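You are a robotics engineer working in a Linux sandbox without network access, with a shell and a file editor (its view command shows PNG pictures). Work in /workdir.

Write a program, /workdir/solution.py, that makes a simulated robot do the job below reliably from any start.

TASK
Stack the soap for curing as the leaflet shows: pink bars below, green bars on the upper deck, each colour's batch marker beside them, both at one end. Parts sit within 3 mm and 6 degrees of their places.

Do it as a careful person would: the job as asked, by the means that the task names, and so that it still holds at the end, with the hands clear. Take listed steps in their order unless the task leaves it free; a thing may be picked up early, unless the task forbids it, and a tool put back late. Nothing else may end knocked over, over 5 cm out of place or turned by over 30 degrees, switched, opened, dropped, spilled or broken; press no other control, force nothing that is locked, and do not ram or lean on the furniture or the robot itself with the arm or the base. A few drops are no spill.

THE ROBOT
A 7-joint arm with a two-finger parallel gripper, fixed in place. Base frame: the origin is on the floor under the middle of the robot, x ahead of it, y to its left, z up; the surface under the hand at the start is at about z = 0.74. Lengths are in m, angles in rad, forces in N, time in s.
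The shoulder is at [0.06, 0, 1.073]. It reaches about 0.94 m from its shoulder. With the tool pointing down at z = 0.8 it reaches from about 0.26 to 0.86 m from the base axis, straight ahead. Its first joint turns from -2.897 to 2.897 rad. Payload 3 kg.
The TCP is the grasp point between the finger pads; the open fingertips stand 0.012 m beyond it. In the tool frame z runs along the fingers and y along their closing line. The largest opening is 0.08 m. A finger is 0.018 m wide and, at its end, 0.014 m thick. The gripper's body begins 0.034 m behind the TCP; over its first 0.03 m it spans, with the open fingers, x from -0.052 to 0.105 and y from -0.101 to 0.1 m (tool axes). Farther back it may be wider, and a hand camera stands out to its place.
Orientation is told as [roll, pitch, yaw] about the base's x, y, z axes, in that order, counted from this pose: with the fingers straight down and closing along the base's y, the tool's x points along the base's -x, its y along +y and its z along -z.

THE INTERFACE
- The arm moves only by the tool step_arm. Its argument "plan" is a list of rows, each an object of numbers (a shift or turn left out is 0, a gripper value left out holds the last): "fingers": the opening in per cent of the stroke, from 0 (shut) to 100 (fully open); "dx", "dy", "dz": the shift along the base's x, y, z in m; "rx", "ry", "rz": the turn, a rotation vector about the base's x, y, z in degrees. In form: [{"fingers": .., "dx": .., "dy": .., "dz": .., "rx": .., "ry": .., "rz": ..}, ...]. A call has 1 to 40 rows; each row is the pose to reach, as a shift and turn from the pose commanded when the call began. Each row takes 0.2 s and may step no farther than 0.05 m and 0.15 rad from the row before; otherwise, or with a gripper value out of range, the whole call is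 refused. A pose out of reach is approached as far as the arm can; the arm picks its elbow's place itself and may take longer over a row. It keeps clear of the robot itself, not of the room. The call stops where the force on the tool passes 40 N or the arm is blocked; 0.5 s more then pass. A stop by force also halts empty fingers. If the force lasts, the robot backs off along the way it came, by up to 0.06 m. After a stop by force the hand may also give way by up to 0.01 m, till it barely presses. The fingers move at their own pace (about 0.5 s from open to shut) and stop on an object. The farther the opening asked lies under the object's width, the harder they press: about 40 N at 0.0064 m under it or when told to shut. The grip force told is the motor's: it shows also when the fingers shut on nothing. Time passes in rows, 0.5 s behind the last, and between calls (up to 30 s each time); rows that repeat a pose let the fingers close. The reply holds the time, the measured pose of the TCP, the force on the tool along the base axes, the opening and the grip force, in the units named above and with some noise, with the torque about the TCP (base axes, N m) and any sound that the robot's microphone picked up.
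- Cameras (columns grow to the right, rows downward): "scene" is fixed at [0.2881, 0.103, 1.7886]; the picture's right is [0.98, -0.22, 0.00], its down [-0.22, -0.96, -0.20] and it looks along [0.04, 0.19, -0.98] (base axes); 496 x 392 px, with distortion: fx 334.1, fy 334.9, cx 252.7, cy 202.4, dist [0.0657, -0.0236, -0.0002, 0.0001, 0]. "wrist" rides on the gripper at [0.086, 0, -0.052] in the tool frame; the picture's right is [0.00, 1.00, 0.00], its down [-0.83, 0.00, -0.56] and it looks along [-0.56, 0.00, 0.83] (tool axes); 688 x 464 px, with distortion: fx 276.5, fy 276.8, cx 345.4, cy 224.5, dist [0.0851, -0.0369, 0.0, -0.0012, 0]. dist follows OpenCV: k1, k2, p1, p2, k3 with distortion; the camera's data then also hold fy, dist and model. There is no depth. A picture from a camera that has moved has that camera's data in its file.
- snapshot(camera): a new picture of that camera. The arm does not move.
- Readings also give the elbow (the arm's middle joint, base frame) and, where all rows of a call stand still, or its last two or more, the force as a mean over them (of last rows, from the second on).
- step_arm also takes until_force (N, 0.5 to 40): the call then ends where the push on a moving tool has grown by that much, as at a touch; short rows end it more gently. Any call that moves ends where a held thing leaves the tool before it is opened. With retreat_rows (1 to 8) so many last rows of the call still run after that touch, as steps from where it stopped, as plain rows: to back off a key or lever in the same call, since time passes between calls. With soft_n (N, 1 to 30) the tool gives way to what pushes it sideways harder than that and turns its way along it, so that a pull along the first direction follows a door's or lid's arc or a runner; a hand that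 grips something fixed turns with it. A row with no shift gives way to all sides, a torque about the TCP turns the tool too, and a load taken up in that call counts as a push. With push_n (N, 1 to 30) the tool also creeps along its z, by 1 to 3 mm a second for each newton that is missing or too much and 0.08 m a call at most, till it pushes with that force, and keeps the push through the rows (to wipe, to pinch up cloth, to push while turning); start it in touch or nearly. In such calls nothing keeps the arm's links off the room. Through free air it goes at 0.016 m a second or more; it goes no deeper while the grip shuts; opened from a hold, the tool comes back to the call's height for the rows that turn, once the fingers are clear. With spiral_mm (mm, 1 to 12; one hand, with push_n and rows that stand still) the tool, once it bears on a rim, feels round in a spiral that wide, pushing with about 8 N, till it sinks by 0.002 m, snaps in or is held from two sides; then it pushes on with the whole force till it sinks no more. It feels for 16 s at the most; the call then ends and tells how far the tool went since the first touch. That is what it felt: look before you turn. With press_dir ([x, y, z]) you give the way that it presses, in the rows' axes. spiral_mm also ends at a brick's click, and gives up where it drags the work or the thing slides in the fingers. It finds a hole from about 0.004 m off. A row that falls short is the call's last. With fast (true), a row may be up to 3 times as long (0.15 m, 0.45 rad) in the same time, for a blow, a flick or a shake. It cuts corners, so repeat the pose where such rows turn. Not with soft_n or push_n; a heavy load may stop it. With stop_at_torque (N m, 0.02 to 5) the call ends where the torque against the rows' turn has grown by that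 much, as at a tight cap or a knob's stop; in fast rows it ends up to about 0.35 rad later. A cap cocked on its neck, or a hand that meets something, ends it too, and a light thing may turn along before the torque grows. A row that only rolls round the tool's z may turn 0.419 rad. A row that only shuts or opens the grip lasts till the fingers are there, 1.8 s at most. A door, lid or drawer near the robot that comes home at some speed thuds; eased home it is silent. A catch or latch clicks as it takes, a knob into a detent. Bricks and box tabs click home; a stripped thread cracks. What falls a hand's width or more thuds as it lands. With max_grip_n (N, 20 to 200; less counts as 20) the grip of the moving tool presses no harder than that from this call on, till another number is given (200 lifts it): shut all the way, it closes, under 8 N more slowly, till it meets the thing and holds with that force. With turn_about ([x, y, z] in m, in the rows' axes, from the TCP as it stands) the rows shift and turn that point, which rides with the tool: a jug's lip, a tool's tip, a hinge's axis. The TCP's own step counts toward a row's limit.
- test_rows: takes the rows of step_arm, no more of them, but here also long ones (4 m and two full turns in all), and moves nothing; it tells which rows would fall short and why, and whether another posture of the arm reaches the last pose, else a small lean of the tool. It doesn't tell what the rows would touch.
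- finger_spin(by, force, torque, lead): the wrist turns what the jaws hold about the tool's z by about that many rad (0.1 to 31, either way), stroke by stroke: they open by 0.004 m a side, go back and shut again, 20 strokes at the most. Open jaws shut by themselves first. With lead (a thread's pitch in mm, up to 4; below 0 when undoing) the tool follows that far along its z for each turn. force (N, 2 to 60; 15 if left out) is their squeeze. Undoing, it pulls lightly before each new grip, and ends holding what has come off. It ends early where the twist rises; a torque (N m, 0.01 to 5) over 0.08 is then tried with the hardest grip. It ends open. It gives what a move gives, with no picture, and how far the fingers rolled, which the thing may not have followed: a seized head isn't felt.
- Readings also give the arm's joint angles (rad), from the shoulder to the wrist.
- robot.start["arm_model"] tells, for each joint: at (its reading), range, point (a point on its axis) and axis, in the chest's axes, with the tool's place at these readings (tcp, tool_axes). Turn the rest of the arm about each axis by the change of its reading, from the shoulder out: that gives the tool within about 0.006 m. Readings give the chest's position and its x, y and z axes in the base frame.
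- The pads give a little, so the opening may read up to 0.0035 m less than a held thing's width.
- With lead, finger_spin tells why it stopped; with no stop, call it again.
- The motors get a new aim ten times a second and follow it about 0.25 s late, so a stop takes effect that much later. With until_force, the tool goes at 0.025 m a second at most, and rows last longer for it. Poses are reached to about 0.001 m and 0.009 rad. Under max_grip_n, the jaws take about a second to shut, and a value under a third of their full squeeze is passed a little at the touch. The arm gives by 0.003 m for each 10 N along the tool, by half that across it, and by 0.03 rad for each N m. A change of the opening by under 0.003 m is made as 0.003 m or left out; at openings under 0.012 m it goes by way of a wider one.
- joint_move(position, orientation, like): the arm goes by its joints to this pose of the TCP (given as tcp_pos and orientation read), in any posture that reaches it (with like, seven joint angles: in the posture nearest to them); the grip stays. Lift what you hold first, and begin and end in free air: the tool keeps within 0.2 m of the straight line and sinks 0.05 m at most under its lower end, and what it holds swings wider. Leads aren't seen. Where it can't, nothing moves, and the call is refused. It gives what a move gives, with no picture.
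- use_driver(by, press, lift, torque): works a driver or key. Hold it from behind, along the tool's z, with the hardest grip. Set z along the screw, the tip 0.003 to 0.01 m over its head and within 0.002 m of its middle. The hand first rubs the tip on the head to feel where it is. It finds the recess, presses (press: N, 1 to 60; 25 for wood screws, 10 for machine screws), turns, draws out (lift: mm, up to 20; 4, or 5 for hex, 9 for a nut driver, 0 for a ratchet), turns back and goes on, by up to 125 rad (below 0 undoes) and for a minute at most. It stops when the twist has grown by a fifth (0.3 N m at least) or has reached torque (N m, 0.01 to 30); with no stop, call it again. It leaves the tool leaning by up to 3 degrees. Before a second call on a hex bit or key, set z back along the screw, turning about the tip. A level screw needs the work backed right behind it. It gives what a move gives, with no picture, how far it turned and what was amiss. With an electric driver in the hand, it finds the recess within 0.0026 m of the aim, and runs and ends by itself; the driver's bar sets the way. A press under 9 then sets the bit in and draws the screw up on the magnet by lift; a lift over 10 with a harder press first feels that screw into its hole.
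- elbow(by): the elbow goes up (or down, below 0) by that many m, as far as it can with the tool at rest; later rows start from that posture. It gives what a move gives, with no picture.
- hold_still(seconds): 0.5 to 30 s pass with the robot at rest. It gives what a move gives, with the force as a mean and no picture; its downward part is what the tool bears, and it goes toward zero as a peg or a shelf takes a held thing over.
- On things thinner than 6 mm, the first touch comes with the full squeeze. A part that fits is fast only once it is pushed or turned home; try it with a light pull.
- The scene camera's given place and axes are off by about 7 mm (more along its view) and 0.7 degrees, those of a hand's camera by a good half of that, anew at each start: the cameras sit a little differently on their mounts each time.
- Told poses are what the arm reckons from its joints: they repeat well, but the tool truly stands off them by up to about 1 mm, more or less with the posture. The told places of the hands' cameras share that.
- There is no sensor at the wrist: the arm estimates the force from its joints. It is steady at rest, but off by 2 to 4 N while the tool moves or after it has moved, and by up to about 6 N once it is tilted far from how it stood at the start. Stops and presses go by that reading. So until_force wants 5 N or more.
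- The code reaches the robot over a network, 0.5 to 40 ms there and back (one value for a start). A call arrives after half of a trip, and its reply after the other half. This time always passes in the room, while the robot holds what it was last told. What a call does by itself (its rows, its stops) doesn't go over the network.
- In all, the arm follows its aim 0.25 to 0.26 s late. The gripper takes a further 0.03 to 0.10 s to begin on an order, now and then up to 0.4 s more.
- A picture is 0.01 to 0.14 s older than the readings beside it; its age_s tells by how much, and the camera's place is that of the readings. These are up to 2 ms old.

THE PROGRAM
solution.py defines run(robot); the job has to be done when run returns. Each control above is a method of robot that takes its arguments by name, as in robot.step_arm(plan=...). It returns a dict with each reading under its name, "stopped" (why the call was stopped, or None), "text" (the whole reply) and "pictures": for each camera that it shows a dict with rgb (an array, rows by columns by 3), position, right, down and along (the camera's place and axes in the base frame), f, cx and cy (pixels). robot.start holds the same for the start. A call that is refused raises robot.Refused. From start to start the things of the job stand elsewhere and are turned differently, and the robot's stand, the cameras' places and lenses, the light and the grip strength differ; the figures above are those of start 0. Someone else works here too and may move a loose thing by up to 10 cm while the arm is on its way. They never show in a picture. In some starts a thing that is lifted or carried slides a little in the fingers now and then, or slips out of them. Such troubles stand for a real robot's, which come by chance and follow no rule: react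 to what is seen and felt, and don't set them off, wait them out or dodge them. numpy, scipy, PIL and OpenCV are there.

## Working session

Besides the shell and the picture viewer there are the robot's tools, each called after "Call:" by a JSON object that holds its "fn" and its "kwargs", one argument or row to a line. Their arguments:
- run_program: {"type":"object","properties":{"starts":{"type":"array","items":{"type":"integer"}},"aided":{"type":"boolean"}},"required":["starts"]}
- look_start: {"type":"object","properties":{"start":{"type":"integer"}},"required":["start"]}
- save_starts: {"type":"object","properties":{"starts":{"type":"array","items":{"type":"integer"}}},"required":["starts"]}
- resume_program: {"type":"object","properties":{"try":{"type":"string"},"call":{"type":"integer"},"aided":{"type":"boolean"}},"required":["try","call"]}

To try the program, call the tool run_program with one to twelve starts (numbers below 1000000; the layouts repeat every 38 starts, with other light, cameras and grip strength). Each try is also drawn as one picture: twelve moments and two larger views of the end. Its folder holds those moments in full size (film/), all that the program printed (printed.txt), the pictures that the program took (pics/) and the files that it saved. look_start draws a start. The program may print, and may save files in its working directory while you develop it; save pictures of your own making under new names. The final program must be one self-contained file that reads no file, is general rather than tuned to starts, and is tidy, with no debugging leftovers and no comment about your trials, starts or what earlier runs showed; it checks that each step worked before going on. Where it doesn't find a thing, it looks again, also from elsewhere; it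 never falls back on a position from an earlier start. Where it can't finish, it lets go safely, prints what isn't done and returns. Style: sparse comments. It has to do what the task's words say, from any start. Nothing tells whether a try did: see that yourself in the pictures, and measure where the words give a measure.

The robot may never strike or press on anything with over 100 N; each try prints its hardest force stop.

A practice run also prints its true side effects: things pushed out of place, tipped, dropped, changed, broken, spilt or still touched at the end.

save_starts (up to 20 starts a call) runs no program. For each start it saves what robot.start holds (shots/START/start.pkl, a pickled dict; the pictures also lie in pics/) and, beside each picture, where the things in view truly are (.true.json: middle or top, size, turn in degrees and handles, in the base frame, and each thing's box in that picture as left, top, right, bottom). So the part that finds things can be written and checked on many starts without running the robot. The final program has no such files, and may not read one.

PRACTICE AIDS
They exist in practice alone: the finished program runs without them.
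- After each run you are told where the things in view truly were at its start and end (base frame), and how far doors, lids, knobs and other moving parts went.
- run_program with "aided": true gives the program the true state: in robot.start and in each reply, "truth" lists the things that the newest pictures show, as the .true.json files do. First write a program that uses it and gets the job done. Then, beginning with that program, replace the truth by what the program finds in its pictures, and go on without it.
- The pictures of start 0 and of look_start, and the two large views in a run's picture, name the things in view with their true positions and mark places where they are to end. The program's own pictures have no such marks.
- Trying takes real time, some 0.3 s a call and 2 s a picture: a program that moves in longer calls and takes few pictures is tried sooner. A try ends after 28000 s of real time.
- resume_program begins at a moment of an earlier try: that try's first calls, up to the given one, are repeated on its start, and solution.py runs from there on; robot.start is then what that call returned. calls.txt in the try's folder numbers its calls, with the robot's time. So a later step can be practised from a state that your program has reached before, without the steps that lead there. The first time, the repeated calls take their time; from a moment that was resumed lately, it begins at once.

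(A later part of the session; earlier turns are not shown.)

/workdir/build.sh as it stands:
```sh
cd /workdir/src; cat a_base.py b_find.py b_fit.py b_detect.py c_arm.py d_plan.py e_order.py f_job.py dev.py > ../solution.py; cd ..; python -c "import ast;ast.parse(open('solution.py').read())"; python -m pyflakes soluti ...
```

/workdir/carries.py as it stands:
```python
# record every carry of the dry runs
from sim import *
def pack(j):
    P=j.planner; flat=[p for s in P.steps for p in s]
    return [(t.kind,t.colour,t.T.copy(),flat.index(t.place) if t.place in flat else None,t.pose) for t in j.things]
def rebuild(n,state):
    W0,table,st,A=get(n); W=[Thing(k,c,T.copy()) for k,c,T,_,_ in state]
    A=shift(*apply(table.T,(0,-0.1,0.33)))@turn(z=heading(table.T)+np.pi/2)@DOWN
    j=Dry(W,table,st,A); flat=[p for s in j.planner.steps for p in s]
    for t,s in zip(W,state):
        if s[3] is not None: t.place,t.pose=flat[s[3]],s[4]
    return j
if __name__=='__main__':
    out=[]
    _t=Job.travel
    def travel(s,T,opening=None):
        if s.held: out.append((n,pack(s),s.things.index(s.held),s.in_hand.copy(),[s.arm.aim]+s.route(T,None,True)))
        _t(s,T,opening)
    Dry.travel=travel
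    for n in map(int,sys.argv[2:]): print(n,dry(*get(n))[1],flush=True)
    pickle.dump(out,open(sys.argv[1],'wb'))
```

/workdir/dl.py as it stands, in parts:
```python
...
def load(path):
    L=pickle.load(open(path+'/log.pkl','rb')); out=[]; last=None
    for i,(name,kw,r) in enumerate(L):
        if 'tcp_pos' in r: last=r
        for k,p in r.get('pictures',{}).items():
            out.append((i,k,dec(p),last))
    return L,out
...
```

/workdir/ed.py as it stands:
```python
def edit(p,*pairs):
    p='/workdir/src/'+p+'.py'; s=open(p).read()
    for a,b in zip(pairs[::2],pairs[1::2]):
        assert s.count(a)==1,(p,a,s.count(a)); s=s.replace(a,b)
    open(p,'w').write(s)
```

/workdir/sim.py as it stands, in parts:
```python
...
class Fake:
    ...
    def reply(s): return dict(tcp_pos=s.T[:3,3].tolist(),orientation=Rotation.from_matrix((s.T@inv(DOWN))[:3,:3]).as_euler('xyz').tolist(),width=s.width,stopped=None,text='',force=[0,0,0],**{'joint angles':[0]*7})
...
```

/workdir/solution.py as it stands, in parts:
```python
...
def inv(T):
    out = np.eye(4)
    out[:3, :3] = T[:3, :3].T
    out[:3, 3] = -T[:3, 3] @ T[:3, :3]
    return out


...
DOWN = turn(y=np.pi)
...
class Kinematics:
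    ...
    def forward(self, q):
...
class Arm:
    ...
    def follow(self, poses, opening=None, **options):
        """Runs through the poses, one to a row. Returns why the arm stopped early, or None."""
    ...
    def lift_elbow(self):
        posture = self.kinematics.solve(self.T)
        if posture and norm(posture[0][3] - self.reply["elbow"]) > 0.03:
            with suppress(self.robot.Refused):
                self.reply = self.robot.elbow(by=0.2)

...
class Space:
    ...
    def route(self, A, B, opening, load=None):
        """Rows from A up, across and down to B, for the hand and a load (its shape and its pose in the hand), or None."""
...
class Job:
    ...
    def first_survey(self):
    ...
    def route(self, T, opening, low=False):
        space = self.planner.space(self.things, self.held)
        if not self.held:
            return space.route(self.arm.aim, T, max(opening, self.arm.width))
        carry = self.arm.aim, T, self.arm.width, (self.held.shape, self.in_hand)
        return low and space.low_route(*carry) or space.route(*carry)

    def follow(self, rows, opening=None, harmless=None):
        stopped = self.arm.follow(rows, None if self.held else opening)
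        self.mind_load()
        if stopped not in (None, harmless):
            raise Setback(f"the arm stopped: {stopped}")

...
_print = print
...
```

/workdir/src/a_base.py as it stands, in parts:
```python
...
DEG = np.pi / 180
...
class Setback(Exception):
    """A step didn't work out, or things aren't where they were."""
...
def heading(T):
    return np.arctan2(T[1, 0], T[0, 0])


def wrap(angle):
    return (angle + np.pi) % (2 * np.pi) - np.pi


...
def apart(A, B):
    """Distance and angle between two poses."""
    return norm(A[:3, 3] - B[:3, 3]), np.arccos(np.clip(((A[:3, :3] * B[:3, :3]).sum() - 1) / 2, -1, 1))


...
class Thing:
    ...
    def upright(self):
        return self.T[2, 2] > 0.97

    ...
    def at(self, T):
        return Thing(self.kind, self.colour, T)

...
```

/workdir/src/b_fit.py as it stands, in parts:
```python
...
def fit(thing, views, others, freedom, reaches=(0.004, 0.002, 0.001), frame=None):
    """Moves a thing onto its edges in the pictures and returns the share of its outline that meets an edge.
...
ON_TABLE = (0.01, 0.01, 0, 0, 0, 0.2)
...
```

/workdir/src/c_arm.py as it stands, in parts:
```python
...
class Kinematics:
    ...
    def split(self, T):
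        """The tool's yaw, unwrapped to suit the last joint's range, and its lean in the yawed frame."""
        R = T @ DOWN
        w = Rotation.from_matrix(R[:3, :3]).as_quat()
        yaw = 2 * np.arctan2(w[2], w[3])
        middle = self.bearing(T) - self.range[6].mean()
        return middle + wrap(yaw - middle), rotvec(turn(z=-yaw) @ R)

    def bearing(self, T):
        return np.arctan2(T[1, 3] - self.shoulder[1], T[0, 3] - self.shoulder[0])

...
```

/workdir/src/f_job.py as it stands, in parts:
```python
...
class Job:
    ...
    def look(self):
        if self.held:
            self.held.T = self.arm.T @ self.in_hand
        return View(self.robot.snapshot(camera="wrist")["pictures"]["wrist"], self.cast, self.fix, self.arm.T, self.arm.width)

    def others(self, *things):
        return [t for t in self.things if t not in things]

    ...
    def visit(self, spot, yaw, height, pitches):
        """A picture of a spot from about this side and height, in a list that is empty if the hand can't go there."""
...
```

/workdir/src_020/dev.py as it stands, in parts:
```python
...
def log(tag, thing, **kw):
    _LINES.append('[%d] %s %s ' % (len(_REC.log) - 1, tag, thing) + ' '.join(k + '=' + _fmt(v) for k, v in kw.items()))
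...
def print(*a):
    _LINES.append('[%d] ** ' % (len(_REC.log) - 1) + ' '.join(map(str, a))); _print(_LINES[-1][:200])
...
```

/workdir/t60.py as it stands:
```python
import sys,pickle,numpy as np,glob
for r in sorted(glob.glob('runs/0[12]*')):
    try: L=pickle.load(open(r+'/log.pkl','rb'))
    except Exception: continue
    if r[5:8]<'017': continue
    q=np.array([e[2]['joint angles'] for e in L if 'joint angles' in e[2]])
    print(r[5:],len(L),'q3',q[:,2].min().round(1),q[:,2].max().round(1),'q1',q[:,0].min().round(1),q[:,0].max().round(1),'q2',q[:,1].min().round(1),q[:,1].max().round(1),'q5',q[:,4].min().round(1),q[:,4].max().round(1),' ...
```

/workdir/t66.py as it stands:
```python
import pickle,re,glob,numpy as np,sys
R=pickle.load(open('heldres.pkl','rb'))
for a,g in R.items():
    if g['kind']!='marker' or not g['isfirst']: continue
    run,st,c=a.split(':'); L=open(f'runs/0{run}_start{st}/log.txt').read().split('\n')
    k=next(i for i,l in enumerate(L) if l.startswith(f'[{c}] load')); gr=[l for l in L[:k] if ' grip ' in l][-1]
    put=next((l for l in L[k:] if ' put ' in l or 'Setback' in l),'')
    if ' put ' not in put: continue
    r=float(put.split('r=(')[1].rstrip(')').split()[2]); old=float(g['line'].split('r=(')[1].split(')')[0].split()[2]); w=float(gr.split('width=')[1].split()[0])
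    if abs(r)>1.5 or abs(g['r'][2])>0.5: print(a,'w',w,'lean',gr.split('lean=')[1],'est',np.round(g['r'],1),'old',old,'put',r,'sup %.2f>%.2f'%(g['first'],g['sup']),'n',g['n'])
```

```bash
cd /workdir; export OMP_NUM_THREADS=1 OPENBLAS_NUM_THREADS=1; sed -i "s/gr.split('lean=')\[1\]/gr.split('lean=')[-1][-28:]/" t66.py; python t66.py
```

```text
13:42:179 w 43.5 lean 0.5 0.0 0.4) r=(0.3 0.2 0.3) est [ 0.  0. -0.] old -0.4 put 1.7 sup 0.83>0.83 n 128
13:49:29 w 43.9 lean 3 -0.5 0.4) r=(0.1 -0.1 0.1) est [-5.2 -2.  12.9] old 0.1 put -1.5 sup 0.23>0.74 n 668
13:50:28 w 44.5 lean 1 -0.0 0.5) r=(0.0 0.1 -0.1) est [-0.   0.  -1.3] old -1.1 put -1.7 sup 0.83>0.83 n 128
13:50:197 w 43.9 lean 1 0.1 -0.1) r=(0.0 -0.0 0.3) est [-0.   0.  -1.2] old -1.4 put 0.1 sup 1.01>1.01 n 128
14:40:30 w 47.1 lean 10.00 at=(0.0 0.0 34.0) est [ 9.1  1.7 -6.8] old 0.8 put -1.2 sup 0.04>0.82 n 368
14:43:28 w 43.9 lean 20.00 at=(-8.0 0.0 46.0) est [ 0.   0.  -2.9] old -1.8 put 4.5 sup 0.82>0.84 n 128
14:43:40 w 43.7 lean 10.00 at=(0.0 0.0 34.0) est [ 0.  -0.  -1.2] old -1.2 put 1.9 sup 0.96>0.96 n 128
14:43:204 w 43.6 lean 0.00 at=(0.0 0.0 34.0) est [-0.  0. -0.] old 0.3 put 1.8 sup 1.00>0.97 n 128
14:46:48 w 44.7 lean 10.00 at=(0.0 0.0 40.0) est [-0.   0.   8.1] old 6.9 put -2.0 sup 0.93>0.93 n 128
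14:54:140 w 43.6 lean 10.00 at=(0.0 0.0 34.0) est [ 0.  -0.  -1.6] old -1.4 put -0.7 sup 0.97>0.97 n 128
16:76:168 w 43.7 lean 25.00 at=(8.0 0.0 46.0) est [-0.  -0.   1.9] old 2.0 put 0.2 sup 0.90>0.90 n 128
16:77:31 w 43.6 lean 0.00 at=(0.0 0.0 34.0) est [0. 0. 3.] old 1.6 put 1.0 sup 0.86>0.86 n 128
16:77:184 w 44.6 lean 25.00 at=(-8.0 0.0 34.0) est [ 0.  0. -0.] old -0.8 put -6.8 sup 0.79>0.85 n 128
16:79:119 w 44.4 lean 25.00 at=(0.0 0.0 46.0) est [0.  0.  3.9] old 0.2 put -8.6 sup 0.51>0.55 n 668
16:88:29 w 44.8 lean 10.00 at=(0.0 0.0 40.0) est [-0.  -0.   9.5] old 9.7 put -1.7 sup 0.56>0.74 n 668
16:88:203 w 43.7 lean 10.00 at=(0.0 0.0 34.0) est [0.  0.  1.9] old 0.7 put 1.0 sup 0.86>0.94 n 128
20:82:144 w 43.5 lean 10.00 at=(0.0 0.0 40.0) est [-0.   0.   3.6] old 4.6 put 5.0 sup 0.54>0.63 n 668
20:86:29 w 11.5 lean 33.93 at=(0.0 19.0 43.0) est [  0.2 -12.3   1.4] old 0.7 put -0.5 sup 0.51>0.83 n 128
20:86:199 w 44.0 lean 25.00 at=(0.0 0.0 46.0) est [0. 0. 0.] old 1.4 put -5.0 sup 0.92>0.93 n 128
20:117:221 w 43.7 lean 22.27 at=(-8.0 0.0 46.0) est [0.  0.  5.5] old 5.5 put 1.8 sup 0.30>0.96 n 128
20:119:28 w 44.1 lean 20.00 at=(-8.0 0.0 46.0) est [ 0.   0.  -6.5] old -0.0 put 10.1 sup 0.70>0.82 n 578
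20:119:40 w 43.3 lean 10.00 at=(0.0 0.0 34.0) est [-0.  -0.   1.1] old 0.0 put -0.5 sup 0.96>0.96 n 128
20:119:199 w 43.3 lean 0.00 at=(0.0 0.0 34.0) est [0. 0. 0.] old 0.0 put 2.0 sup 0.98>0.98 n 128
20:123:145 w 11.5 lean 33.65 at=(0.0 19.0 43.0) est [ 0.  -4.4  0.8] old 0.8 put 0.5 sup 0.58>0.84 n 128
20:124:29 w 11.3 lean 33.93 at=(0.0 19.0 43.0) est [  0.1 -18.3   0.6] old 0.6 put 0.2 sup 0.64>0.98 n 128
20:124:210 w 43.5 lean 20.00 at=(8.0 0.0 34.0) est [-0. -0. -0.] old -0.0 put 2.8 sup 0.97>0.97 n 128
```

```bash
cd /workdir; export OMP_NUM_THREADS=1 OPENBLAS_NUM_THREADS=1; python - <<'E'
from ed import edit
edit('b_fit','250 * marker','150 * marker')
edit('f_job','''    def examine(self, thing, views):
        """Finds a thing anew from close by, from all sides."""
        middle = self.kinematics.bearing(thing.T)
        yaws = sorted(middle + wrap(heading(thing.T) + a * DEG - middle) for a in (0, 90, 180, 270))
        close = [view for yaw in yaws for view in self.visit(thing.centre, yaw, 0.19, (0, -12, 12, -24, 24))]
''','''    def circle(self, thing):
        """Pictures of a thing from close by, from all sides."""
        middle = self.kinematics.bearing(thing.T)
        yaws = sorted(middle + wrap(heading(thing.T) + a * DEG - middle) for a in (0, 90, 180, 270))
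        return [view for yaw in yaws for view in self.visit(thing.centre, yaw, 0.19, (0, -12, 12, -24, 24))]

    def examine(self, thing, views):
        close = self.circle(thing)
''','''        view, found = self.look(), thing.at(thing.T)
        support = fit(found, [view], self.others(thing), ON_TABLE)
        distance, angle = apart(found.T, thing.T)
''','''        views, found, pegged = [self.look()], thing.at(thing.T), thing.kind in ("marker", "post")
        support = fit(found, views, self.others(thing), ON_TABLE)
        if support < (0.63 if pegged else 0.3):
            found.T = thing.T
            support = fit(found, self.circle(thing) or views, self.others(thing), ON_TABLE)
        distance, angle = apart(found.T, thing.T)
''','''        if support < 0.3:
            raise Setback(f"the {thing} doesn't stand as it should")''','''        if support < (0.45 if pegged else 0.3) or distance > 0.007:
            self.things.remove(thing)
            raise Setback(f"the {thing} doesn't stand as it should")''')
E
python mkres.py 020_start86 300; grep -n "^30[01]\|^299" runs/020_start86/calls.txt | cut -c1-150; ls runs | tail -3
```

```text
state from call 300
299:299 487.6 s step_arm
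300:300 487.6 s snapshot
301:301 491.6 s step_arm
020_start130
020_start82
020_start86
```

Call:
{"fn": "resume_program", "kwargs": {
  "try": "020_start86",
  "call": 300
}}

```text
start 86: the program ran to its end; ended at 767 s after 146 calls; force stops 0; side effects: none; picture: runs/021_start86/film.png
truly, at the start (base frame, m): rack base middle [0.721, -0.091, 0.754], turned -95.0 degrees; upper deck middle [0.532, -0.1, 0.749], turned -104.0 degrees; rack post middle [0.749, 0.132, 0.804], turned 0.0 degrees; rack post middle [0.749, 0.18, 0.804], turned 0.0 degrees; rack post middle [0.749, -0.322, 0.804], turned 0.0 degrees; rack post middle [0.749, -0.37, 0.804], turned 0.0 degrees; pink soap bar middle [0.523, 0.119, 0.773], turned -6.0 degrees; pink soap bar middle [0.527, 0.254, 0.773], turned 3.0 degrees; pink soap bar middle [0.491, -0.374, 0.773], turned 1.0 degrees; pink soap bar middle [0.656, 0.18, 0.773], turned 13.0 degrees; pink soap bar middle [0.636, -0.314, 0.773], turned -5.0 degrees; pink soap bar middle [0.637, -0.436, 0.773], turned 149.0 degrees; pink batch marker middle [0.906, 0.259, 0.765], turned -151.0 degrees; green soap bar middle [0.502, 0.178, 0.773], turned 5.0 degrees; green soap bar middle [0.483, -0.316, 0.773], turned 1.0 degrees; green soap bar middle [0.52, -0.435, 0.773], turned 3.0 degrees
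truly, at the end (base frame, m): rack base middle [0.721, -0.091, 0.754], turned -95.0 degrees; upper deck middle [0.721, -0.092, 0.872], turned -95.0 degrees; rack post middle [0.774, 0.062, 0.815], turned -68.0 degrees; rack post middle [0.693, 0.068, 0.815], turned -9.0 degrees; rack post middle [0.668, -0.245, 0.815], turned -9.0 degrees; pink soap bar middle [0.727, -0.023, 0.793], turned -3.0 degrees; pink soap bar middle [0.718, -0.116, 0.793], turned -5.0 degrees; pink soap bar middle [0.715, -0.16, 0.793], turned -5.0 degrees; pink soap bar middle [0.724, -0.069, 0.793], turned -5.0 degrees; pink soap bar middle [0.73, 0.024, 0.793], turned -5.0 degrees; pink soap bar middle [0.711, -0.208, 0.793], turned 175.0 degrees; green soap bar middle [0.719, -0.116, 0.906], turned -4.0 degrees; green soap bar middle [0.712, -0.208, 0.906], turned -4.0 degrees; green soap bar middle [0.723, -0.069, 0.906], turned -5.0 degrees; green soap bar middle [0.73, 0.023, 0.906], turned -5.0 degrees; green soap bar middle [0.726, -0.024, 0.906], turned 176.0 degrees
[12] ** STOP stopped in row 20: the held thing left the tool; the commanded pose is now the measured one
[12] ** Setback: the green bar slipped out.
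[146] ** The stack is complete.
147 calls, 35 pictures, 419 s, cpu 29 s
```

```bash
cd /workdir; grep -v "stock\|offer" runs/021_start86/log.txt | cut -c1-150 | head -24; python t60.py | tail -1; python mkres.py 020_start130 118; sed -n 117,119p runs/020_start130/calls.txt
```

```text
[1] MOVE green bar cost=0.04 to=('bar', 'green')
[2] unwind None rows=9 q=(-2.8 -0.6 2.5 1.7 0.4 1.0 -0.3)
[4] unwound None q=(-2.1 0.0 2.0 1.9 0.0 1.2 -0.0)
[4] travel None rows=17 top=1136.00
[7] locate green bar kept=0.79 best=0.83 moved=0.5mm/0.2°
[9] grip green bar width=25.80 off=(-0.2 -0.0 0.2) r=(0.0 -0.1 -0.2) lean=0.00 at=(0.0 0.0 45.5)
[11] travel green bar rows=25 top=958.70
[12] ** STOP stopped in row 20: the held thing left the tool; the commanded pose is now the measured one
[12] SOUND thud
[12] ** Setback: the green bar slipped out.
[14] unwind None rows=8 q=(-2.3 -0.3 2.2 2.1 0.3 0.9 -0.2)
[16] unwound None q=(-2.2 0.0 2.0 1.9 0.0 1.2 0.0)
[18] unwind None rows=10 q=(-1.9 -0.0 2.1 2.2 0.1 1.1 0.2)
[20] unwound None q=(-2.1 -0.0 2.0 1.9 0.0 1.2 -0.0)
[23] unwind None rows=13 q=(-2.4 -0.4 2.7 1.7 0.3 1.2 0.6)
[25] unwound None q=(-2.2 0.0 2.0 1.9 -0.0 1.2 0.0)
[28] unwind None rows=12 q=(-2.5 -0.5 2.7 1.5 0.2 1.2 0.3)
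[30] unwound None q=(-2.2 0.0 2.1 1.9 0.0 1.2 -0.0)
[33] unwind None rows=17 q=(-2.7 -0.4 2.5 2.0 0.5 1.0 1.0)
[35] unwound None q=(-2.3 0.0 2.2 1.9 0.0 1.2 0.0)
[38] unwind None rows=18 q=(-2.8 -0.6 2.2 1.8 0.7 1.2 -2.4)
[40] unwound None q=(-0.2 -0.0 0.1 1.9 0.0 1.2 -0.0)
[61] ridges green bar a=-0.06 b=-0.75
[61] examined green bar n=4 at=(571.5 -59.4 752.6) z=(1.0 0.0 0.0)
021_start86 147 q3 -0.7 2.7 q1 -2.8 0.4 q2 -0.8 0.8 q5 -0.1 2.3 elbow calls 11
state from call 114
117 193.4 s step_arm
118 194.7 s step_arm
119 194.7 s snapshot
```

```bash
cd /workdir; python - <<'E'
import pickle,numpy as np
L=pickle.load(open('/workdir/runs/021_start86/log.pkl','rb'))
for i in (1,2,3,4,5,15,16,39,40):
    n,kw,r=L[i]; print(i,n,{k:np.round(v,2).tolist() for k,v in kw.items() if k!='plan'},np.round(r.get('joint angles',[]),2),round(r.get('clock',0),1), r['text'][:200].replace('\n',' | ') if n=='joint_move' else '')
E
```

```text
1 hold_still {'seconds': 0.5} [-2.47 -0.78  2.07  1.66  0.74  1.16 -0.51] 488.7 
2 elbow {'by': 0.2} [-2.77 -0.56  2.5   1.68  0.38  1.03 -0.32] 490.1 
3 step_arm {} [-2.11  0.    1.96  1.9  -0.    1.23 -0.  ] 492.4 
4 joint_move {'position': [0.62, -0.08, 1.14], 'orientation': [0.0, -0.0, -0.14], 'like': [-0.14, 0.0, 0.0, 1.9, 0.0, 1.24, 0.0]} [-2.11  0.    1.96  1.9   0.    1.24 -0.01] 496.3 clock: 496.3 | tcp_pos: [0.6155, -0.081, 1.136] | orientation: [0.002, -0.005, -0.138] | force: [-1.2, 1.7, 1.3] | moment: [-0.21, -0.12, 0.19] | width: 0.042 | finger_force: 0.1 | joint angles: [-2.11, 0.002, 1.96
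5 step_arm {} [-2.13 -0.75  2.44  1.78  0.62  0.85  0.21] 500.2 
15 step_arm {} [-2.17 -0.    2.02  1.9   0.    1.24  0.  ] 516.2 
16 joint_move {'position': [0.61, -0.08, 1.14], 'orientation': [0.0, 0.0, -0.14], 'like': [-0.14, 0.0, 0.0, 1.9, 0.0, 1.24, 0.0]} [-2.17  0.    2.02  1.9   0.    1.24  0.  ] 520.3 clock: 520.3 | tcp_pos: [0.6148, -0.0796, 1.1362] | orientation: [0.0, 0.0, -0.143] | force: [-1.6, 1.2, -0.5] | moment: [-0.18, -0.16, 0.11] | width: 0.0 | finger_force: 19.8 | joint angles: [-2.166, 0.0, 2.023, 1
39 step_arm {} [-1.91 -0.76  1.39  1.85  0.75  1.49 -0.52] 575.8 
40 joint_move {'position': [0.62, -0.08, 1.14], 'orientation': [-0.0, -0.0, -0.14], 'like': [-0.14, 0.0, 0.0, 1.9, 0.0, 1.24, 0.0]} [-0.25 -0.    0.11  1.9   0.    1.24 -0.  ] 579.4 clock: 579.4 | tcp_pos: [0.6151, -0.0793, 1.1362] | orientation: [0.0, -0.005, -0.14] | force: [-1.4, 0.4, 1.9] | moment: [-0.23, -0.16, 0.15] | width: 0.0801 | finger_force: 0.1 | joint angles: [-0.248, -0.002, 0.
```

```bash
cd /workdir; python mkres.py 020_start86 300; cat >> solution.py <<'E'
def _work(self):
    self.first_survey(); K=self.kinematics; b=K.bearing(self.planner.table.T)
    def show(t): _print(t,np.round(self.arm.reply['joint angles'],2),np.round(self.arm.T[:3,3],2),self.arm.reply['clock'])
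    def jm(q):
        T=K.forward(np.array(q))[0]
        try: self.arm.reply=self.robot.joint_move(position=T[:3,3].tolist(),orientation=Rotation.from_matrix((T@inv(DOWN))[:3,:3]).as_euler('xyz').tolist(),like=list(map(float,q)))
        except self.robot.Refused as e: _print('refused',e)
        self.arm.aim=self.arm.T
    def go(q): self.arm.follow(self.route(K.forward(np.array(q))[0],0.08))
    up=[b,0,0,1.9,0,1.24,0]; fw=[b,0.25,0,1.55,0,1.34,0]; bk=[b,-0.25,0,2.1,0,1.29,0]
    wound=[-2.5,-0.3,2.4,1.55,0.2,1.3,0]
    go(up); show('up'); jm(fw); show('up->fw')
    go(up); self.arm.lift_elbow(); show('up')
    if not self.arm.wound: jm(wound); show('wind')
    go(fw); self.arm.lift_elbow(); show('fw'); jm(fw); show('fw->fw')
    if not self.arm.wound: jm(wound); show('wind')
    go(fw); show('fw'); jm(up); show('fw->up')
    if not self.arm.wound: jm(wound); show('wind')
    go(up); show('up'); jm(bk); show('up->bk')
Job.work=_work
E
```

```text
state from call 300
```

Call:
{"fn": "resume_program", "kwargs": {
  "try": "020_start86",
  "call": 300
}}

```text
start 86: the program ran to its end; ended at 528 s after 14 calls; force stops 0; side effects: none; picture: runs/022_start86/film.png
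truly, at the start (base frame, m): rack base middle [0.721, -0.091, 0.754], turned -95.0 degrees; upper deck middle [0.532, -0.1, 0.749], turned -104.0 degrees; rack post middle [0.749, 0.132, 0.804], turned 0.0 degrees; rack post middle [0.749, 0.18, 0.804], turned 0.0 degrees; rack post middle [0.749, -0.322, 0.804], turned 0.0 degrees; rack post middle [0.749, -0.37, 0.804], turned 0.0 degrees; pink soap bar middle [0.523, 0.119, 0.773], turned -6.0 degrees; pink soap bar middle [0.527, 0.254, 0.773], turned 3.0 degrees; pink soap bar middle [0.491, -0.374, 0.773], turned 1.0 degrees; pink soap bar middle [0.656, 0.18, 0.773], turned 13.0 degrees; pink soap bar middle [0.636, -0.314, 0.773], turned -5.0 degrees; pink soap bar middle [0.637, -0.436, 0.773], turned 149.0 degrees; pink batch marker middle [0.906, 0.259, 0.765], turned -151.0 degrees; green soap bar middle [0.502, 0.178, 0.773], turned 5.0 degrees; green soap bar middle [0.483, -0.316, 0.773], turned 1.0 degrees; green soap bar middle [0.52, -0.435, 0.773], turned 3.0 degrees
truly, at the end (base frame, m): rack base middle [0.721, -0.091, 0.754], turned -95.0 degrees; upper deck middle [0.721, -0.092, 0.872], turned -95.0 degrees; rack post middle [0.774, 0.062, 0.815], turned -68.0 degrees; rack post middle [0.693, 0.068, 0.815], turned -9.0 degrees; rack post middle [0.668, -0.245, 0.815], turned -9.0 degrees; pink soap bar middle [0.727, -0.023, 0.793], turned -3.0 degrees; pink soap bar middle [0.718, -0.116, 0.793], turned -5.0 degrees; pink soap bar middle [0.715, -0.16, 0.793], turned -5.0 degrees; pink soap bar middle [0.724, -0.069, 0.793], turned -5.0 degrees; pink soap bar middle [0.73, 0.024, 0.793], turned -5.0 degrees; pink soap bar middle [0.711, -0.208, 0.793], turned 175.0 degrees;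 pink batch marker middle [0.708, -0.247, 0.78], turned 175.0 degrees; green soap bar middle [0.718, -0.115, 0.906], turned -5.0 degrees; green soap bar middle [0.712, -0.206, 0.906], turned -5.0 degrees; green soap bar middle [0.52, -0.435, 0.773], turned 3.0 degrees; green soap bar middle [0.659, 0.123, 0.773], turned -1.0 degrees
up [-1.8  -0.37  1.5   1.88  0.39  1.3  -0.28] [ 0.62 -0.08  1.14] 491.0
up->fw [-0.15  0.25  0.01  1.55 -0.    1.34  0.  ] [ 0.69 -0.09  1.14] 494.4
up [-0.15 -0.    0.01  1.9   0.    1.24  0.  ] [ 0.61 -0.08  1.14] 495.9
wind [-2.39 -0.34  2.26  1.55  0.26  1.31 -0.04] [0.71 0.   1.16] 500.3
fw [-2.63 -0.33  2.37  1.54  0.24  1.36 -0.14] [ 0.69 -0.09  1.15] 503.1
fw->fw [-0.16  0.25  0.02  1.55 -0.    1.34  0.  ] [ 0.69 -0.09  1.15] 507.8
wind [-2.4  -0.33  2.28  1.55  0.25  1.31 -0.03] [0.71 0.   1.16] 512.2
fw [-2.5  -0.38  2.19  1.54  0.32  1.38 -0.2 ] [ 0.69 -0.09  1.15] 513.9
fw->up [-0.4   0.    0.26  1.9   0.    1.24  0.  ] [ 0.62 -0.08  1.14] 518.5
wind [-2.4  -0.33  2.28  1.55  0.25  1.31 -0.03] [0.71 0.   1.16] 522.4
up [-2.25  0.    2.11  1.9  -0.    1.24 -0.  ] [ 0.62 -0.08  1.14] 524.2
up->bk [-0.15 -0.25  0.    2.1   0.    1.29 -0.  ] [ 0.54 -0.07  1.17] 528.4
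[14] ** The stack is complete.
15 calls, 0 pictures, 41 s, cpu 1 s
```

```bash
cd /workdir; python - <<'E'
from ed import edit
edit('f_job','0, 0, 1.9, 0, 1.24, 0])','-0.25, 0, 2.1, 0, 1.29, 0])','An upper arm that has wound round is unwound while it stands upright.','An upper arm that has wound round is unwound high over the table.')
E
python mkres.py 020_start130 119
```

```text
state from call 119
```

Call:
{"fn": "resume_program", "kwargs": {
  "try": "020_start130",
  "call": 119
}}

```text
start 130: the program ran to its end; ended at 671 s after 271 calls; force stops 0; side effects: none; picture: runs/023_start130/film.png
truly, at the start (base frame, m): rack base middle [0.693, -0.047, 0.754], turned -93.0 degrees; upper deck middle [0.537, -0.052, 0.749], turned -85.0 degrees; rack post middle [0.749, 0.182, 0.804], turned 0.0 degrees; rack post middle [0.749, 0.23, 0.804], turned 0.0 degrees; rack post middle [0.749, -0.272, 0.804], turned 0.0 degrees; rack post middle [0.749, -0.32, 0.804], turned 0.0 degrees; pink soap bar middle [0.516, 0.158, 0.773], turned -2.0 degrees; pink soap bar middle [0.526, 0.291, 0.773], turned 13.0 degrees; pink soap bar middle [0.507, -0.343, 0.773], turned -4.0 degrees; pink soap bar middle [0.646, 0.231, 0.773], turned 9.0 degrees; pink soap bar middle [0.649, -0.259, 0.773], turned 3.0 degrees; pink soap bar middle [0.634, -0.387, 0.773], turned -17.0 degrees; pink batch marker middle [0.911, 0.229, 0.765], turned 150.0 degrees; green soap bar middle [0.539, 0.227, 0.773], turned 10.0 degrees; green soap bar middle [0.518, -0.286, 0.773], turned 1.0 degrees; green soap bar middle [0.482, -0.399, 0.773], turned -175.0 degrees
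truly, at the end (base frame, m): rack base middle [0.693, -0.047, 0.754], turned -93.0 degrees; upper deck middle [0.694, -0.046, 0.872], turned -93.0 degrees; rack post middle [0.74, 0.109, 0.815], turned -57.0 degrees; rack post middle [0.66, 0.113, 0.815], turned -34.0 degrees; rack post middle [0.645, -0.201, 0.815], turned -4.0 degrees; pink soap bar middle [0.692, -0.07, 0.793], turned -2.0 degrees; pink soap bar middle [0.697, 0.021, 0.793], turned -1.0 degrees; pink soap bar middle [0.694, -0.023, 0.793], turned -3.0 degrees; pink soap bar middle [0.699, 0.069, 0.793], turned -3.0 degrees; pink soap bar middle [0.688, -0.163, 0.793], turned -2.0 degrees; pink soap bar middle [0.691, -0.115, 0.793], turned -3.0 degrees; green soap bar middle [0.693, -0.07, 0.906], turned -1.0 degrees; green soap bar middle [0.688, -0.162, 0.906], turned -3.0 degrees; green soap bar middle [0.691, -0.114, 0.906], turned 177.0 degrees; green soap bar middle [0.694, -0.022, 0.906], turned -3.0 degrees; green soap bar middle [0.698, 0.022, 0.906], turned 0.0 degrees
[9] ** Setback: the pink marker has turned in the fingers.
[271] ** The stack is complete.
272 calls, 59 pictures, 1045 s, cpu 53 s
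```

```bash
cd /workdir; export OMP_NUM_THREADS=1 OPENBLAS_NUM_THREADS=1; grep "marker" runs/023_start130/log.txt | grep -v "stock\|offer" | cut -c1-150 | head -14; ls runs/023_start130; sh build.sh; nohup python rec.py bar:2,4,7,9,11,13,14,15,23,24,25,26,30,31,32,34,35,41,45,47,48,49,50,58,64,66,72,73,77,82,89,93,96,99,108,109,110,111,112,113,114,115,117 > rec.out 2>&1 &
sleep 500; cat rec.out; cut -c1-170 rec.txt
```

```text
[1] MOVE pink marker cost=14.40 to=deck
[3] locate pink marker kept=0.50 best=0.77 moved=0.6mm/1.8°
[5] grip pink marker width=11.10 off=(0.5 0.9 0.5) r=(0.1 -0.0 0.1) lean=33.93 at=(0.0 11.0 43.0)
[6] travel pink marker rows=39 top=881.81
[9] load pink marker first=0.47 sup=0.82 gain=55.86 d=(-14.9 1.2 0.4) r=(0.1 22.0 -1.2) n=488
[9] ** Setback: the pink marker has turned in the fingers.
[9] MOVE pink marker cost=11.89 to=table
[9] travel pink marker rows=27 top=833.95
[14] down pink marker off=(-11.5 -0.8 -30.2) r=(0.0 0.0 0.2) touched=True short=0.45 f=(0.4 1.0 0.4)
[26] examined pink marker n=4 at=(505.6 284.2 761.8) z=(-0.0 1.0 -0.0)
[43] MOVE pink marker cost=9.91 to=deck
[49] locate pink marker kept=0.64 best=0.93 moved=0.9mm/0.3°
[51] grip pink marker width=11.30 off=(0.4 -0.7 0.6) r=(-0.4 0.0 -0.2) lean=25.46 at=(0.0 0.0 38.0)
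[53] travel pink marker rows=28 top=899.92
calls.txt
film
film.png
log.pkl
log.txt
pics
printed.txt
solution.py
{'bar': Counter({True: 36, False: 7})}
bar 4 True L18 g at [ 71 -43 173] z=[-0.   0.3  1. ] 2mv 3s gB5>table gB
bar 2 True L5 p at [ 319 -244   36] z=[0.5 0.  0.9] 2mv 3s PUSH42(3s) pB5/27,0
bar 7 True L12 g at [-241 -200   13] z=[-1.  0. -0.] 2mv 3s gB7/45,45>table gB6/60,30
bar 9 True L17 g at [ 97 -29 154] z=[-1.  0.  0.] 2mv 3s gB6/45,45>table gB6/60,30
bar 13 True L17 p at [-129 -108   47] z=[-0.  -0.3  0.9] 1mv 1s pB4
bar 11 True L2 g at [  52 -105   28] z=[ 1.  -0.3  0.1] 4mv 6s gB>table !Setback: the arm doesn't get t gB8/15,75>table gB9/30,60>table gB
bar 15 True L14 p at [ -90 -129   46] z=[0.1 0.3 1. ] 1mv 0s pB
bar 14 True L16 g at [ 118 -166   13] z=[1. 0. 0.] 3mv 6s gB8/15,75>table gB11/30,60>table gB
bar 24 True L6 g at [  18 -135   13] z=[-1.  0.  0.] 3mv 4s gB7/15,75>table gB8/30,60>table gB
bar 25 True L3 p at [ -25 -145   58] z=[ 0.  -0.1  1. ] 1mv 2s pB
bar 26 True L10 p at [-177 -163   51] z=[-0.4  0.2  0.9] 1mv 0s pB5/27,0
bar 23 True L14 p at [-183 -148   30] z=[0.9 0.3 0.2] 5mv 12s pB>table(9s) pB6/18,60>table pB12/45,45>table pB pB
bar 30 True L4 g at [ 100 -163   13] z=[1. 0. 0.] 4mv 5s gB8/15,75>table gB10/45,45>table gB gB5/15,15
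bar 32 True L3 p at [-29 -68  57] z=[0.  0.7 0.7] 1mv 1s pB7/31,15
bar 31 True L18 p at [-137 -185   31] z=[1. 0. 0.] 5mv 11s PUSH35(3s) pB8/15,15>table pB9/15,75>table pB16/15,75>table pB/15,15
bar 35 True L7 p at [  96 -112   59] z=[-0.  -0.2  1. ] 1mv 0s pB
bar 41 True L18 g at [-266  -15   24] z=[-1.  -0.2 -0. ] 4mv 6s PUSH21(1s) gB5/32,45>table gB9/60,30>table gB
bar 34 True L0 p at [328 -94  36] z=[-0.4  0.   0.9] 10mv 15s pB/29,15 pB pB pB4 pB5 gB/15,15>table P>deck gB>table pM10/25,70>holder
bar 47 True L15 p at [ -47 -140   37] z=[ 1.  -0.1  0.1] 3mv 2s pB6/40,45>table pB13/15,75>table pB
bar 45 True L11 g at [  43 -132   13] z=[-1.  0. -0.] 4mv 7s gB7/15,75>table gB9/60,30>table gB gB
bar 48 True L8 p at [200 -97  27] z=[ 0.9 -0.3 -0. ] 7mv 12s P>deck pB7/26,45>table pB12/45,45>table pB pB pB pB5
bar 49 True L7 g at [  67 -130   27] z=[ 0.9 -0.3 -0. ] 4mv 9s gB>table !Setback: the arm doesn't get t gB8/15,75>table gB10/30,60>table gB
bar 58 True L6 p at [-133 -106   45] z=[0.  0.3 1. ] 1mv 1s pB
bar 64 True L18 g at [  95 -117   44] z=[ 0. -1.  0.] 2mv 3s gB8/30,60>table gB
bar 50 False L15 g at [-133   57   28] z=[-0.9  0.   0.5] 1mv 8s gB5/15,15 FAIL green bar
bar 72 True L16 g at [-135   78  123] z=[-0.2 -0.1  1. ] 1mv 1s gB
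bar 73 True L10 p at [-75  -4  56] z=[0.  0.6 0.8] 1mv 0s pB/25,15
bar 77 False L15 g at [-94  63  46] z=[ 0.8 -0.5  0.4] 1mv 6s gB5/15,15 FAIL green bar
bar 82 False L19 g at [-199  -16   45] z=[ 0.2 -0.2  0.9] 0mv 8s FAIL green bar
bar 89 True L11 g at [-253  -55   13] z=[-1. -0.  0.] 3mv 6s gB7/45,45>table gB9/60,30>table gB
bar 93 False L19 g at [-185   59   52] z=[ 0.6  0.7 -0.5] 3mv 9s gB gB gB5/15,15 FAIL green bar
bar 66 False L18 g at [ 198 -171   26] z=[ 0.9 -0.1  0.3] 15mv 37s P D gM gB gB gB gB gB FAIL LOOP
bar 99 True L10 p at [-122  -90   50] z=[0.2 0.4 0.9] 1mv 1s pB5/15,15
bar 96 False L14 g at [118  57  49] z=[0.6 0.1 0.8] 2mv 9s gB gB5/15,15 FAIL green bar
bar 109 True L11 p at [ 289 -187   13] z=[1. 0. 0.] 4mv 11s gB>table pB8/45,45>table pB11/30,60>table pB
bar 110 True L18 g at [  55 -123   13] z=[-1. -0.  0.] 2mv 3s gB8/15,75>table gB6/60,30
bar 111 True L3 p at [-183 -161   42] z=[-0.5 -0.2  0.9] 2mv 3s pB>table pB/29,15
bar 112 True L2 p at [-29 -97  48] z=[ 0.  -0.4  0.9] 1mv 1s pB4
bar 113 True L1 p at [ -72 -117   51] z=[-0.   0.5  0.9] 1mv 1s pB4/30,0
bar 114 True L14 g at [ 77 -10 172] z=[ 0.  -0.3  1. ] 1mv 1s gB5
bar 108 False L17 p at [ 94 -31  56] z=[0.4 0.  0.9] 0mv 33s FAIL pink bar
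bar 117 True L17 g at [-194 -197   13] z=[1. 0. 0.] 3mv 5s gB/15,15>table gB8/15,75>table gB7/45,45
bar 115 True L14 p at [-291  -99   13] z=[-1.  0. -0.] 8mv 29s gB>table(9s) gB>table(11s) pB4/15,15>table pB7/45,45>table pB10/45,45>table pB4 pB5 pB5
```

```bash
cd /workdir; cat drop.py | head -90; python - <<'E'
import pickle,collections
D=pickle.load(open('/workdir/drops.pkl','rb')); print(collections.Counter(k[0] for k in D))
print(collections.Counter((k[0],min(s[2][2,3] for s in v[1])<0.5) for k,v in D.items()))
E
```

```text
# drop a carried thing in a small physics model made of my own shapes
from sim import *
import mujoco
C=pickle.load(open('c0.pkl','rb'))+pickle.load(open('c1.pkl','rb'))
def quat(T): x,y,z,w=Rotation.from_matrix(T[:3,:3]).as_quat(); return f'{w} {x} {y} {z}'
def vec(v): return ' '.join(map(str,v))
def geoms(kind):
    B=lambda b:f'<geom type="box" pos="{vec(b.mean(1))}" size="{vec((b[:,1]-b[:,0])/2)}"/>'
    Cy=lambda r,a,b:f'<geom type="cylinder" pos="0 0 {(a+b)/2}" size="{r} {(b-a)/2}" condim="6"/>'
    if kind=='bar': return B(np.array([both(.013),both(.044),(0,.066)]))
    if kind=='post': return Cy(.009,.013,.108)+Cy(.0045,0,.121)
    if kind=='marker': return B(SHAPES[kind].boxes[0])+Cy(.009,.013,.021)+Cy(.0045,0,.013)
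    if kind=='leaflet': return '<geom type="mesh" mesh="leaf"/>'
    return ''.join(B(b) for b in SHAPES[kind].boxes)
def drop(seed,kind):
    rng=np.random.default_rng(seed); CC=[c for c in C if c[1][c[2]][0]==kind]
    w=np.array([len(c[4]) for c in CC],float); n,state,h,H,rows=CC[rng.choice(len(CC),p=w/w.sum())]
    table=get(n)[1]; k=rng.integers(0,len(rows)-3); T=rows[k]@H; v=(rows[k+1][:3,3]-rows[k][:3,3])/0.2
    state=[list(s) for s in state]; state[h][2:4]=T,None
    free=[i for i,s in enumerate(state) if s[0]=='bar' or i==h]
    xml=f'<mujoco><option timestep="0.001" cone="elliptic" impratio="3"/><default><geom friction="0.7 0.005 0.0003" solref="0.005 0.8" density="900"/></default><asset><mesh name="leaf" vertex="{vec(SHAPES["leaflet"].solids[0].corners.ravel())}"/></asset><worldbody><geom type="plane" size="3 3 1"/>'
    xml+=f'<body pos="{vec(table.T[:3,3])}" quat="{quat(table.T)}"><geom type="box" pos="0 0 -0.02" size="{vec(table.half)} 0.02"/></body>'
    for i,s in enumerate(state): xml+=f'<body pos="{vec(s[2][:3,3])}" quat="{quat(s[2])}">'+'<freejoint/>'*(i in free)+geoms(s[0])+'</body>'
    m=mujoco.MjModel.from_xml_string(xml+'</worldbody></mujoco>'); d=mujoco.MjData(m); a=6*free.index(h)
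    om=rng.normal(0,0.5,3)+rows[k][:3,1]*rng.normal(0,1.5)+rotvec(rows[k+1]@inv(rows[k]))/0.2
    d.qvel[a:a+3]=v-np.cross(om,T[:3,:3]@SHAPES[kind].centre); d.qvel[a+3:a+6]=om@T[:3,:3]
    mujoco.mj_step(m,d,2500)
    for q,i in zip(d.qpos.reshape(-1,7),free):
        P=shift(*q[:3]); P[:3,:3]=Rotation.from_quat(q[[4,5,6,3]]).as_matrix(); dd,aa=apart(P,state[i][2])
        if i==h or dd>0.004 or aa>0.1:
            if state[i][0]=='post': P=P@turn(z=np.arctan2(P[2,1],P[2,0])+np.pi)
            state[i][2:4]=P,None
    return n,state,h
if __name__=='__main__':
    out={}
    for kind,N in (('bar',120),('post',60),('marker',60),('deck',24)):
        for s in range(N): out[kind,s]=drop(s,kind)
        R=[out[kind,s] for s in range(N)]; T=np.array([st[h][2] for n,st,h in R]); low=np.array([apply(t,SHAPES[kind].cloud)[:,2].min() for t in T])
        ax=abs(T[:,2,:3]); print(kind,'floor',(low<0.5).sum(),'upright',(T[:,2,2]>.99).sum(),'upside',(T[:,2,2]<-.99).sum(),'flat',(ax[:,0]>.99).sum(),'on end',(ax[:,1]>.99).sum(),'tilted',(ax.max(1)<.99).sum(),'raised',(low>TABLE+.004).sum(),flush=True)
    pickle.dump(out,open('drops.pkl','wb'))
Counter({'bar': 120, 'post': 60, 'marker': 60, 'deck': 24})
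Counter({('bar', np.False_): 120, ('post', np.False_): 60, ('marker', np.False_): 60, ('deck', np.False_): 24})
```

```bash
cd /workdir; export OMP_NUM_THREADS=1 OPENBLAS_NUM_THREADS=1; sh build.sh; cp rec.txt rec_bar1.txt; python - <<'E' > keys.txt
done={int(l.split()[1]) for l in open('/workdir/rec_bar1.txt')}
print('bar:'+','.join(str(i) for i in range(120) if i not in done))
E
nohup python rec.py $(cat keys.txt) > rec.out 2>&1 &
sleep 240; cat rec.out; grep -c True rec.txt; grep False rec.txt | cut -c1-170
```

```text
src/f_job.py:268: RuntimeWarning: invalid value encountered in arccos
  log("grip", thing, width=1000 * self.arm.width, off=1000 * off[:3, 3], r=rotvec(off) / DEG, lean=np.arccos(-T[2, 2]) / DEG, at=1000 * grasp.after[:3, 3])
src/f_job.py:268: RuntimeWarning: invalid value encountered in arccos
  log("grip", thing, width=1000 * self.arm.width, off=1000 * off[:3, 3], r=rotvec(off) / DEG, lean=np.arccos(-T[2, 2]) / DEG, at=1000 * grasp.after[:3, 3])
{'bar': Counter({True: 71, False: 6})}
71
bar 0 False L12 g at [-237  -60   34] z=[0. 0. 1.] 0mv 0s FAIL green bar
bar 36 False L3 g at [-249  -55   34] z=[-0.  0.  1.] 3mv 3s gB gB gB4 FAIL green bar
bar 59 False L11 g at [-231  -82   34] z=[0. 0. 1.] 0mv 1s FAIL green bar
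bar 68 False L9 g at [-205  -93   34] z=[0. 0. 1.] 0mv 1s FAIL green bar
bar 75 False L4 p at [ 256 -212   34] z=[0. 0. 1.] 1mv 5s pB5 FAIL pink bar
bar 105 False L12 g at [-120  -63  167] z=[ 0. -0.  1.] 0mv 3s FAIL green bar
```

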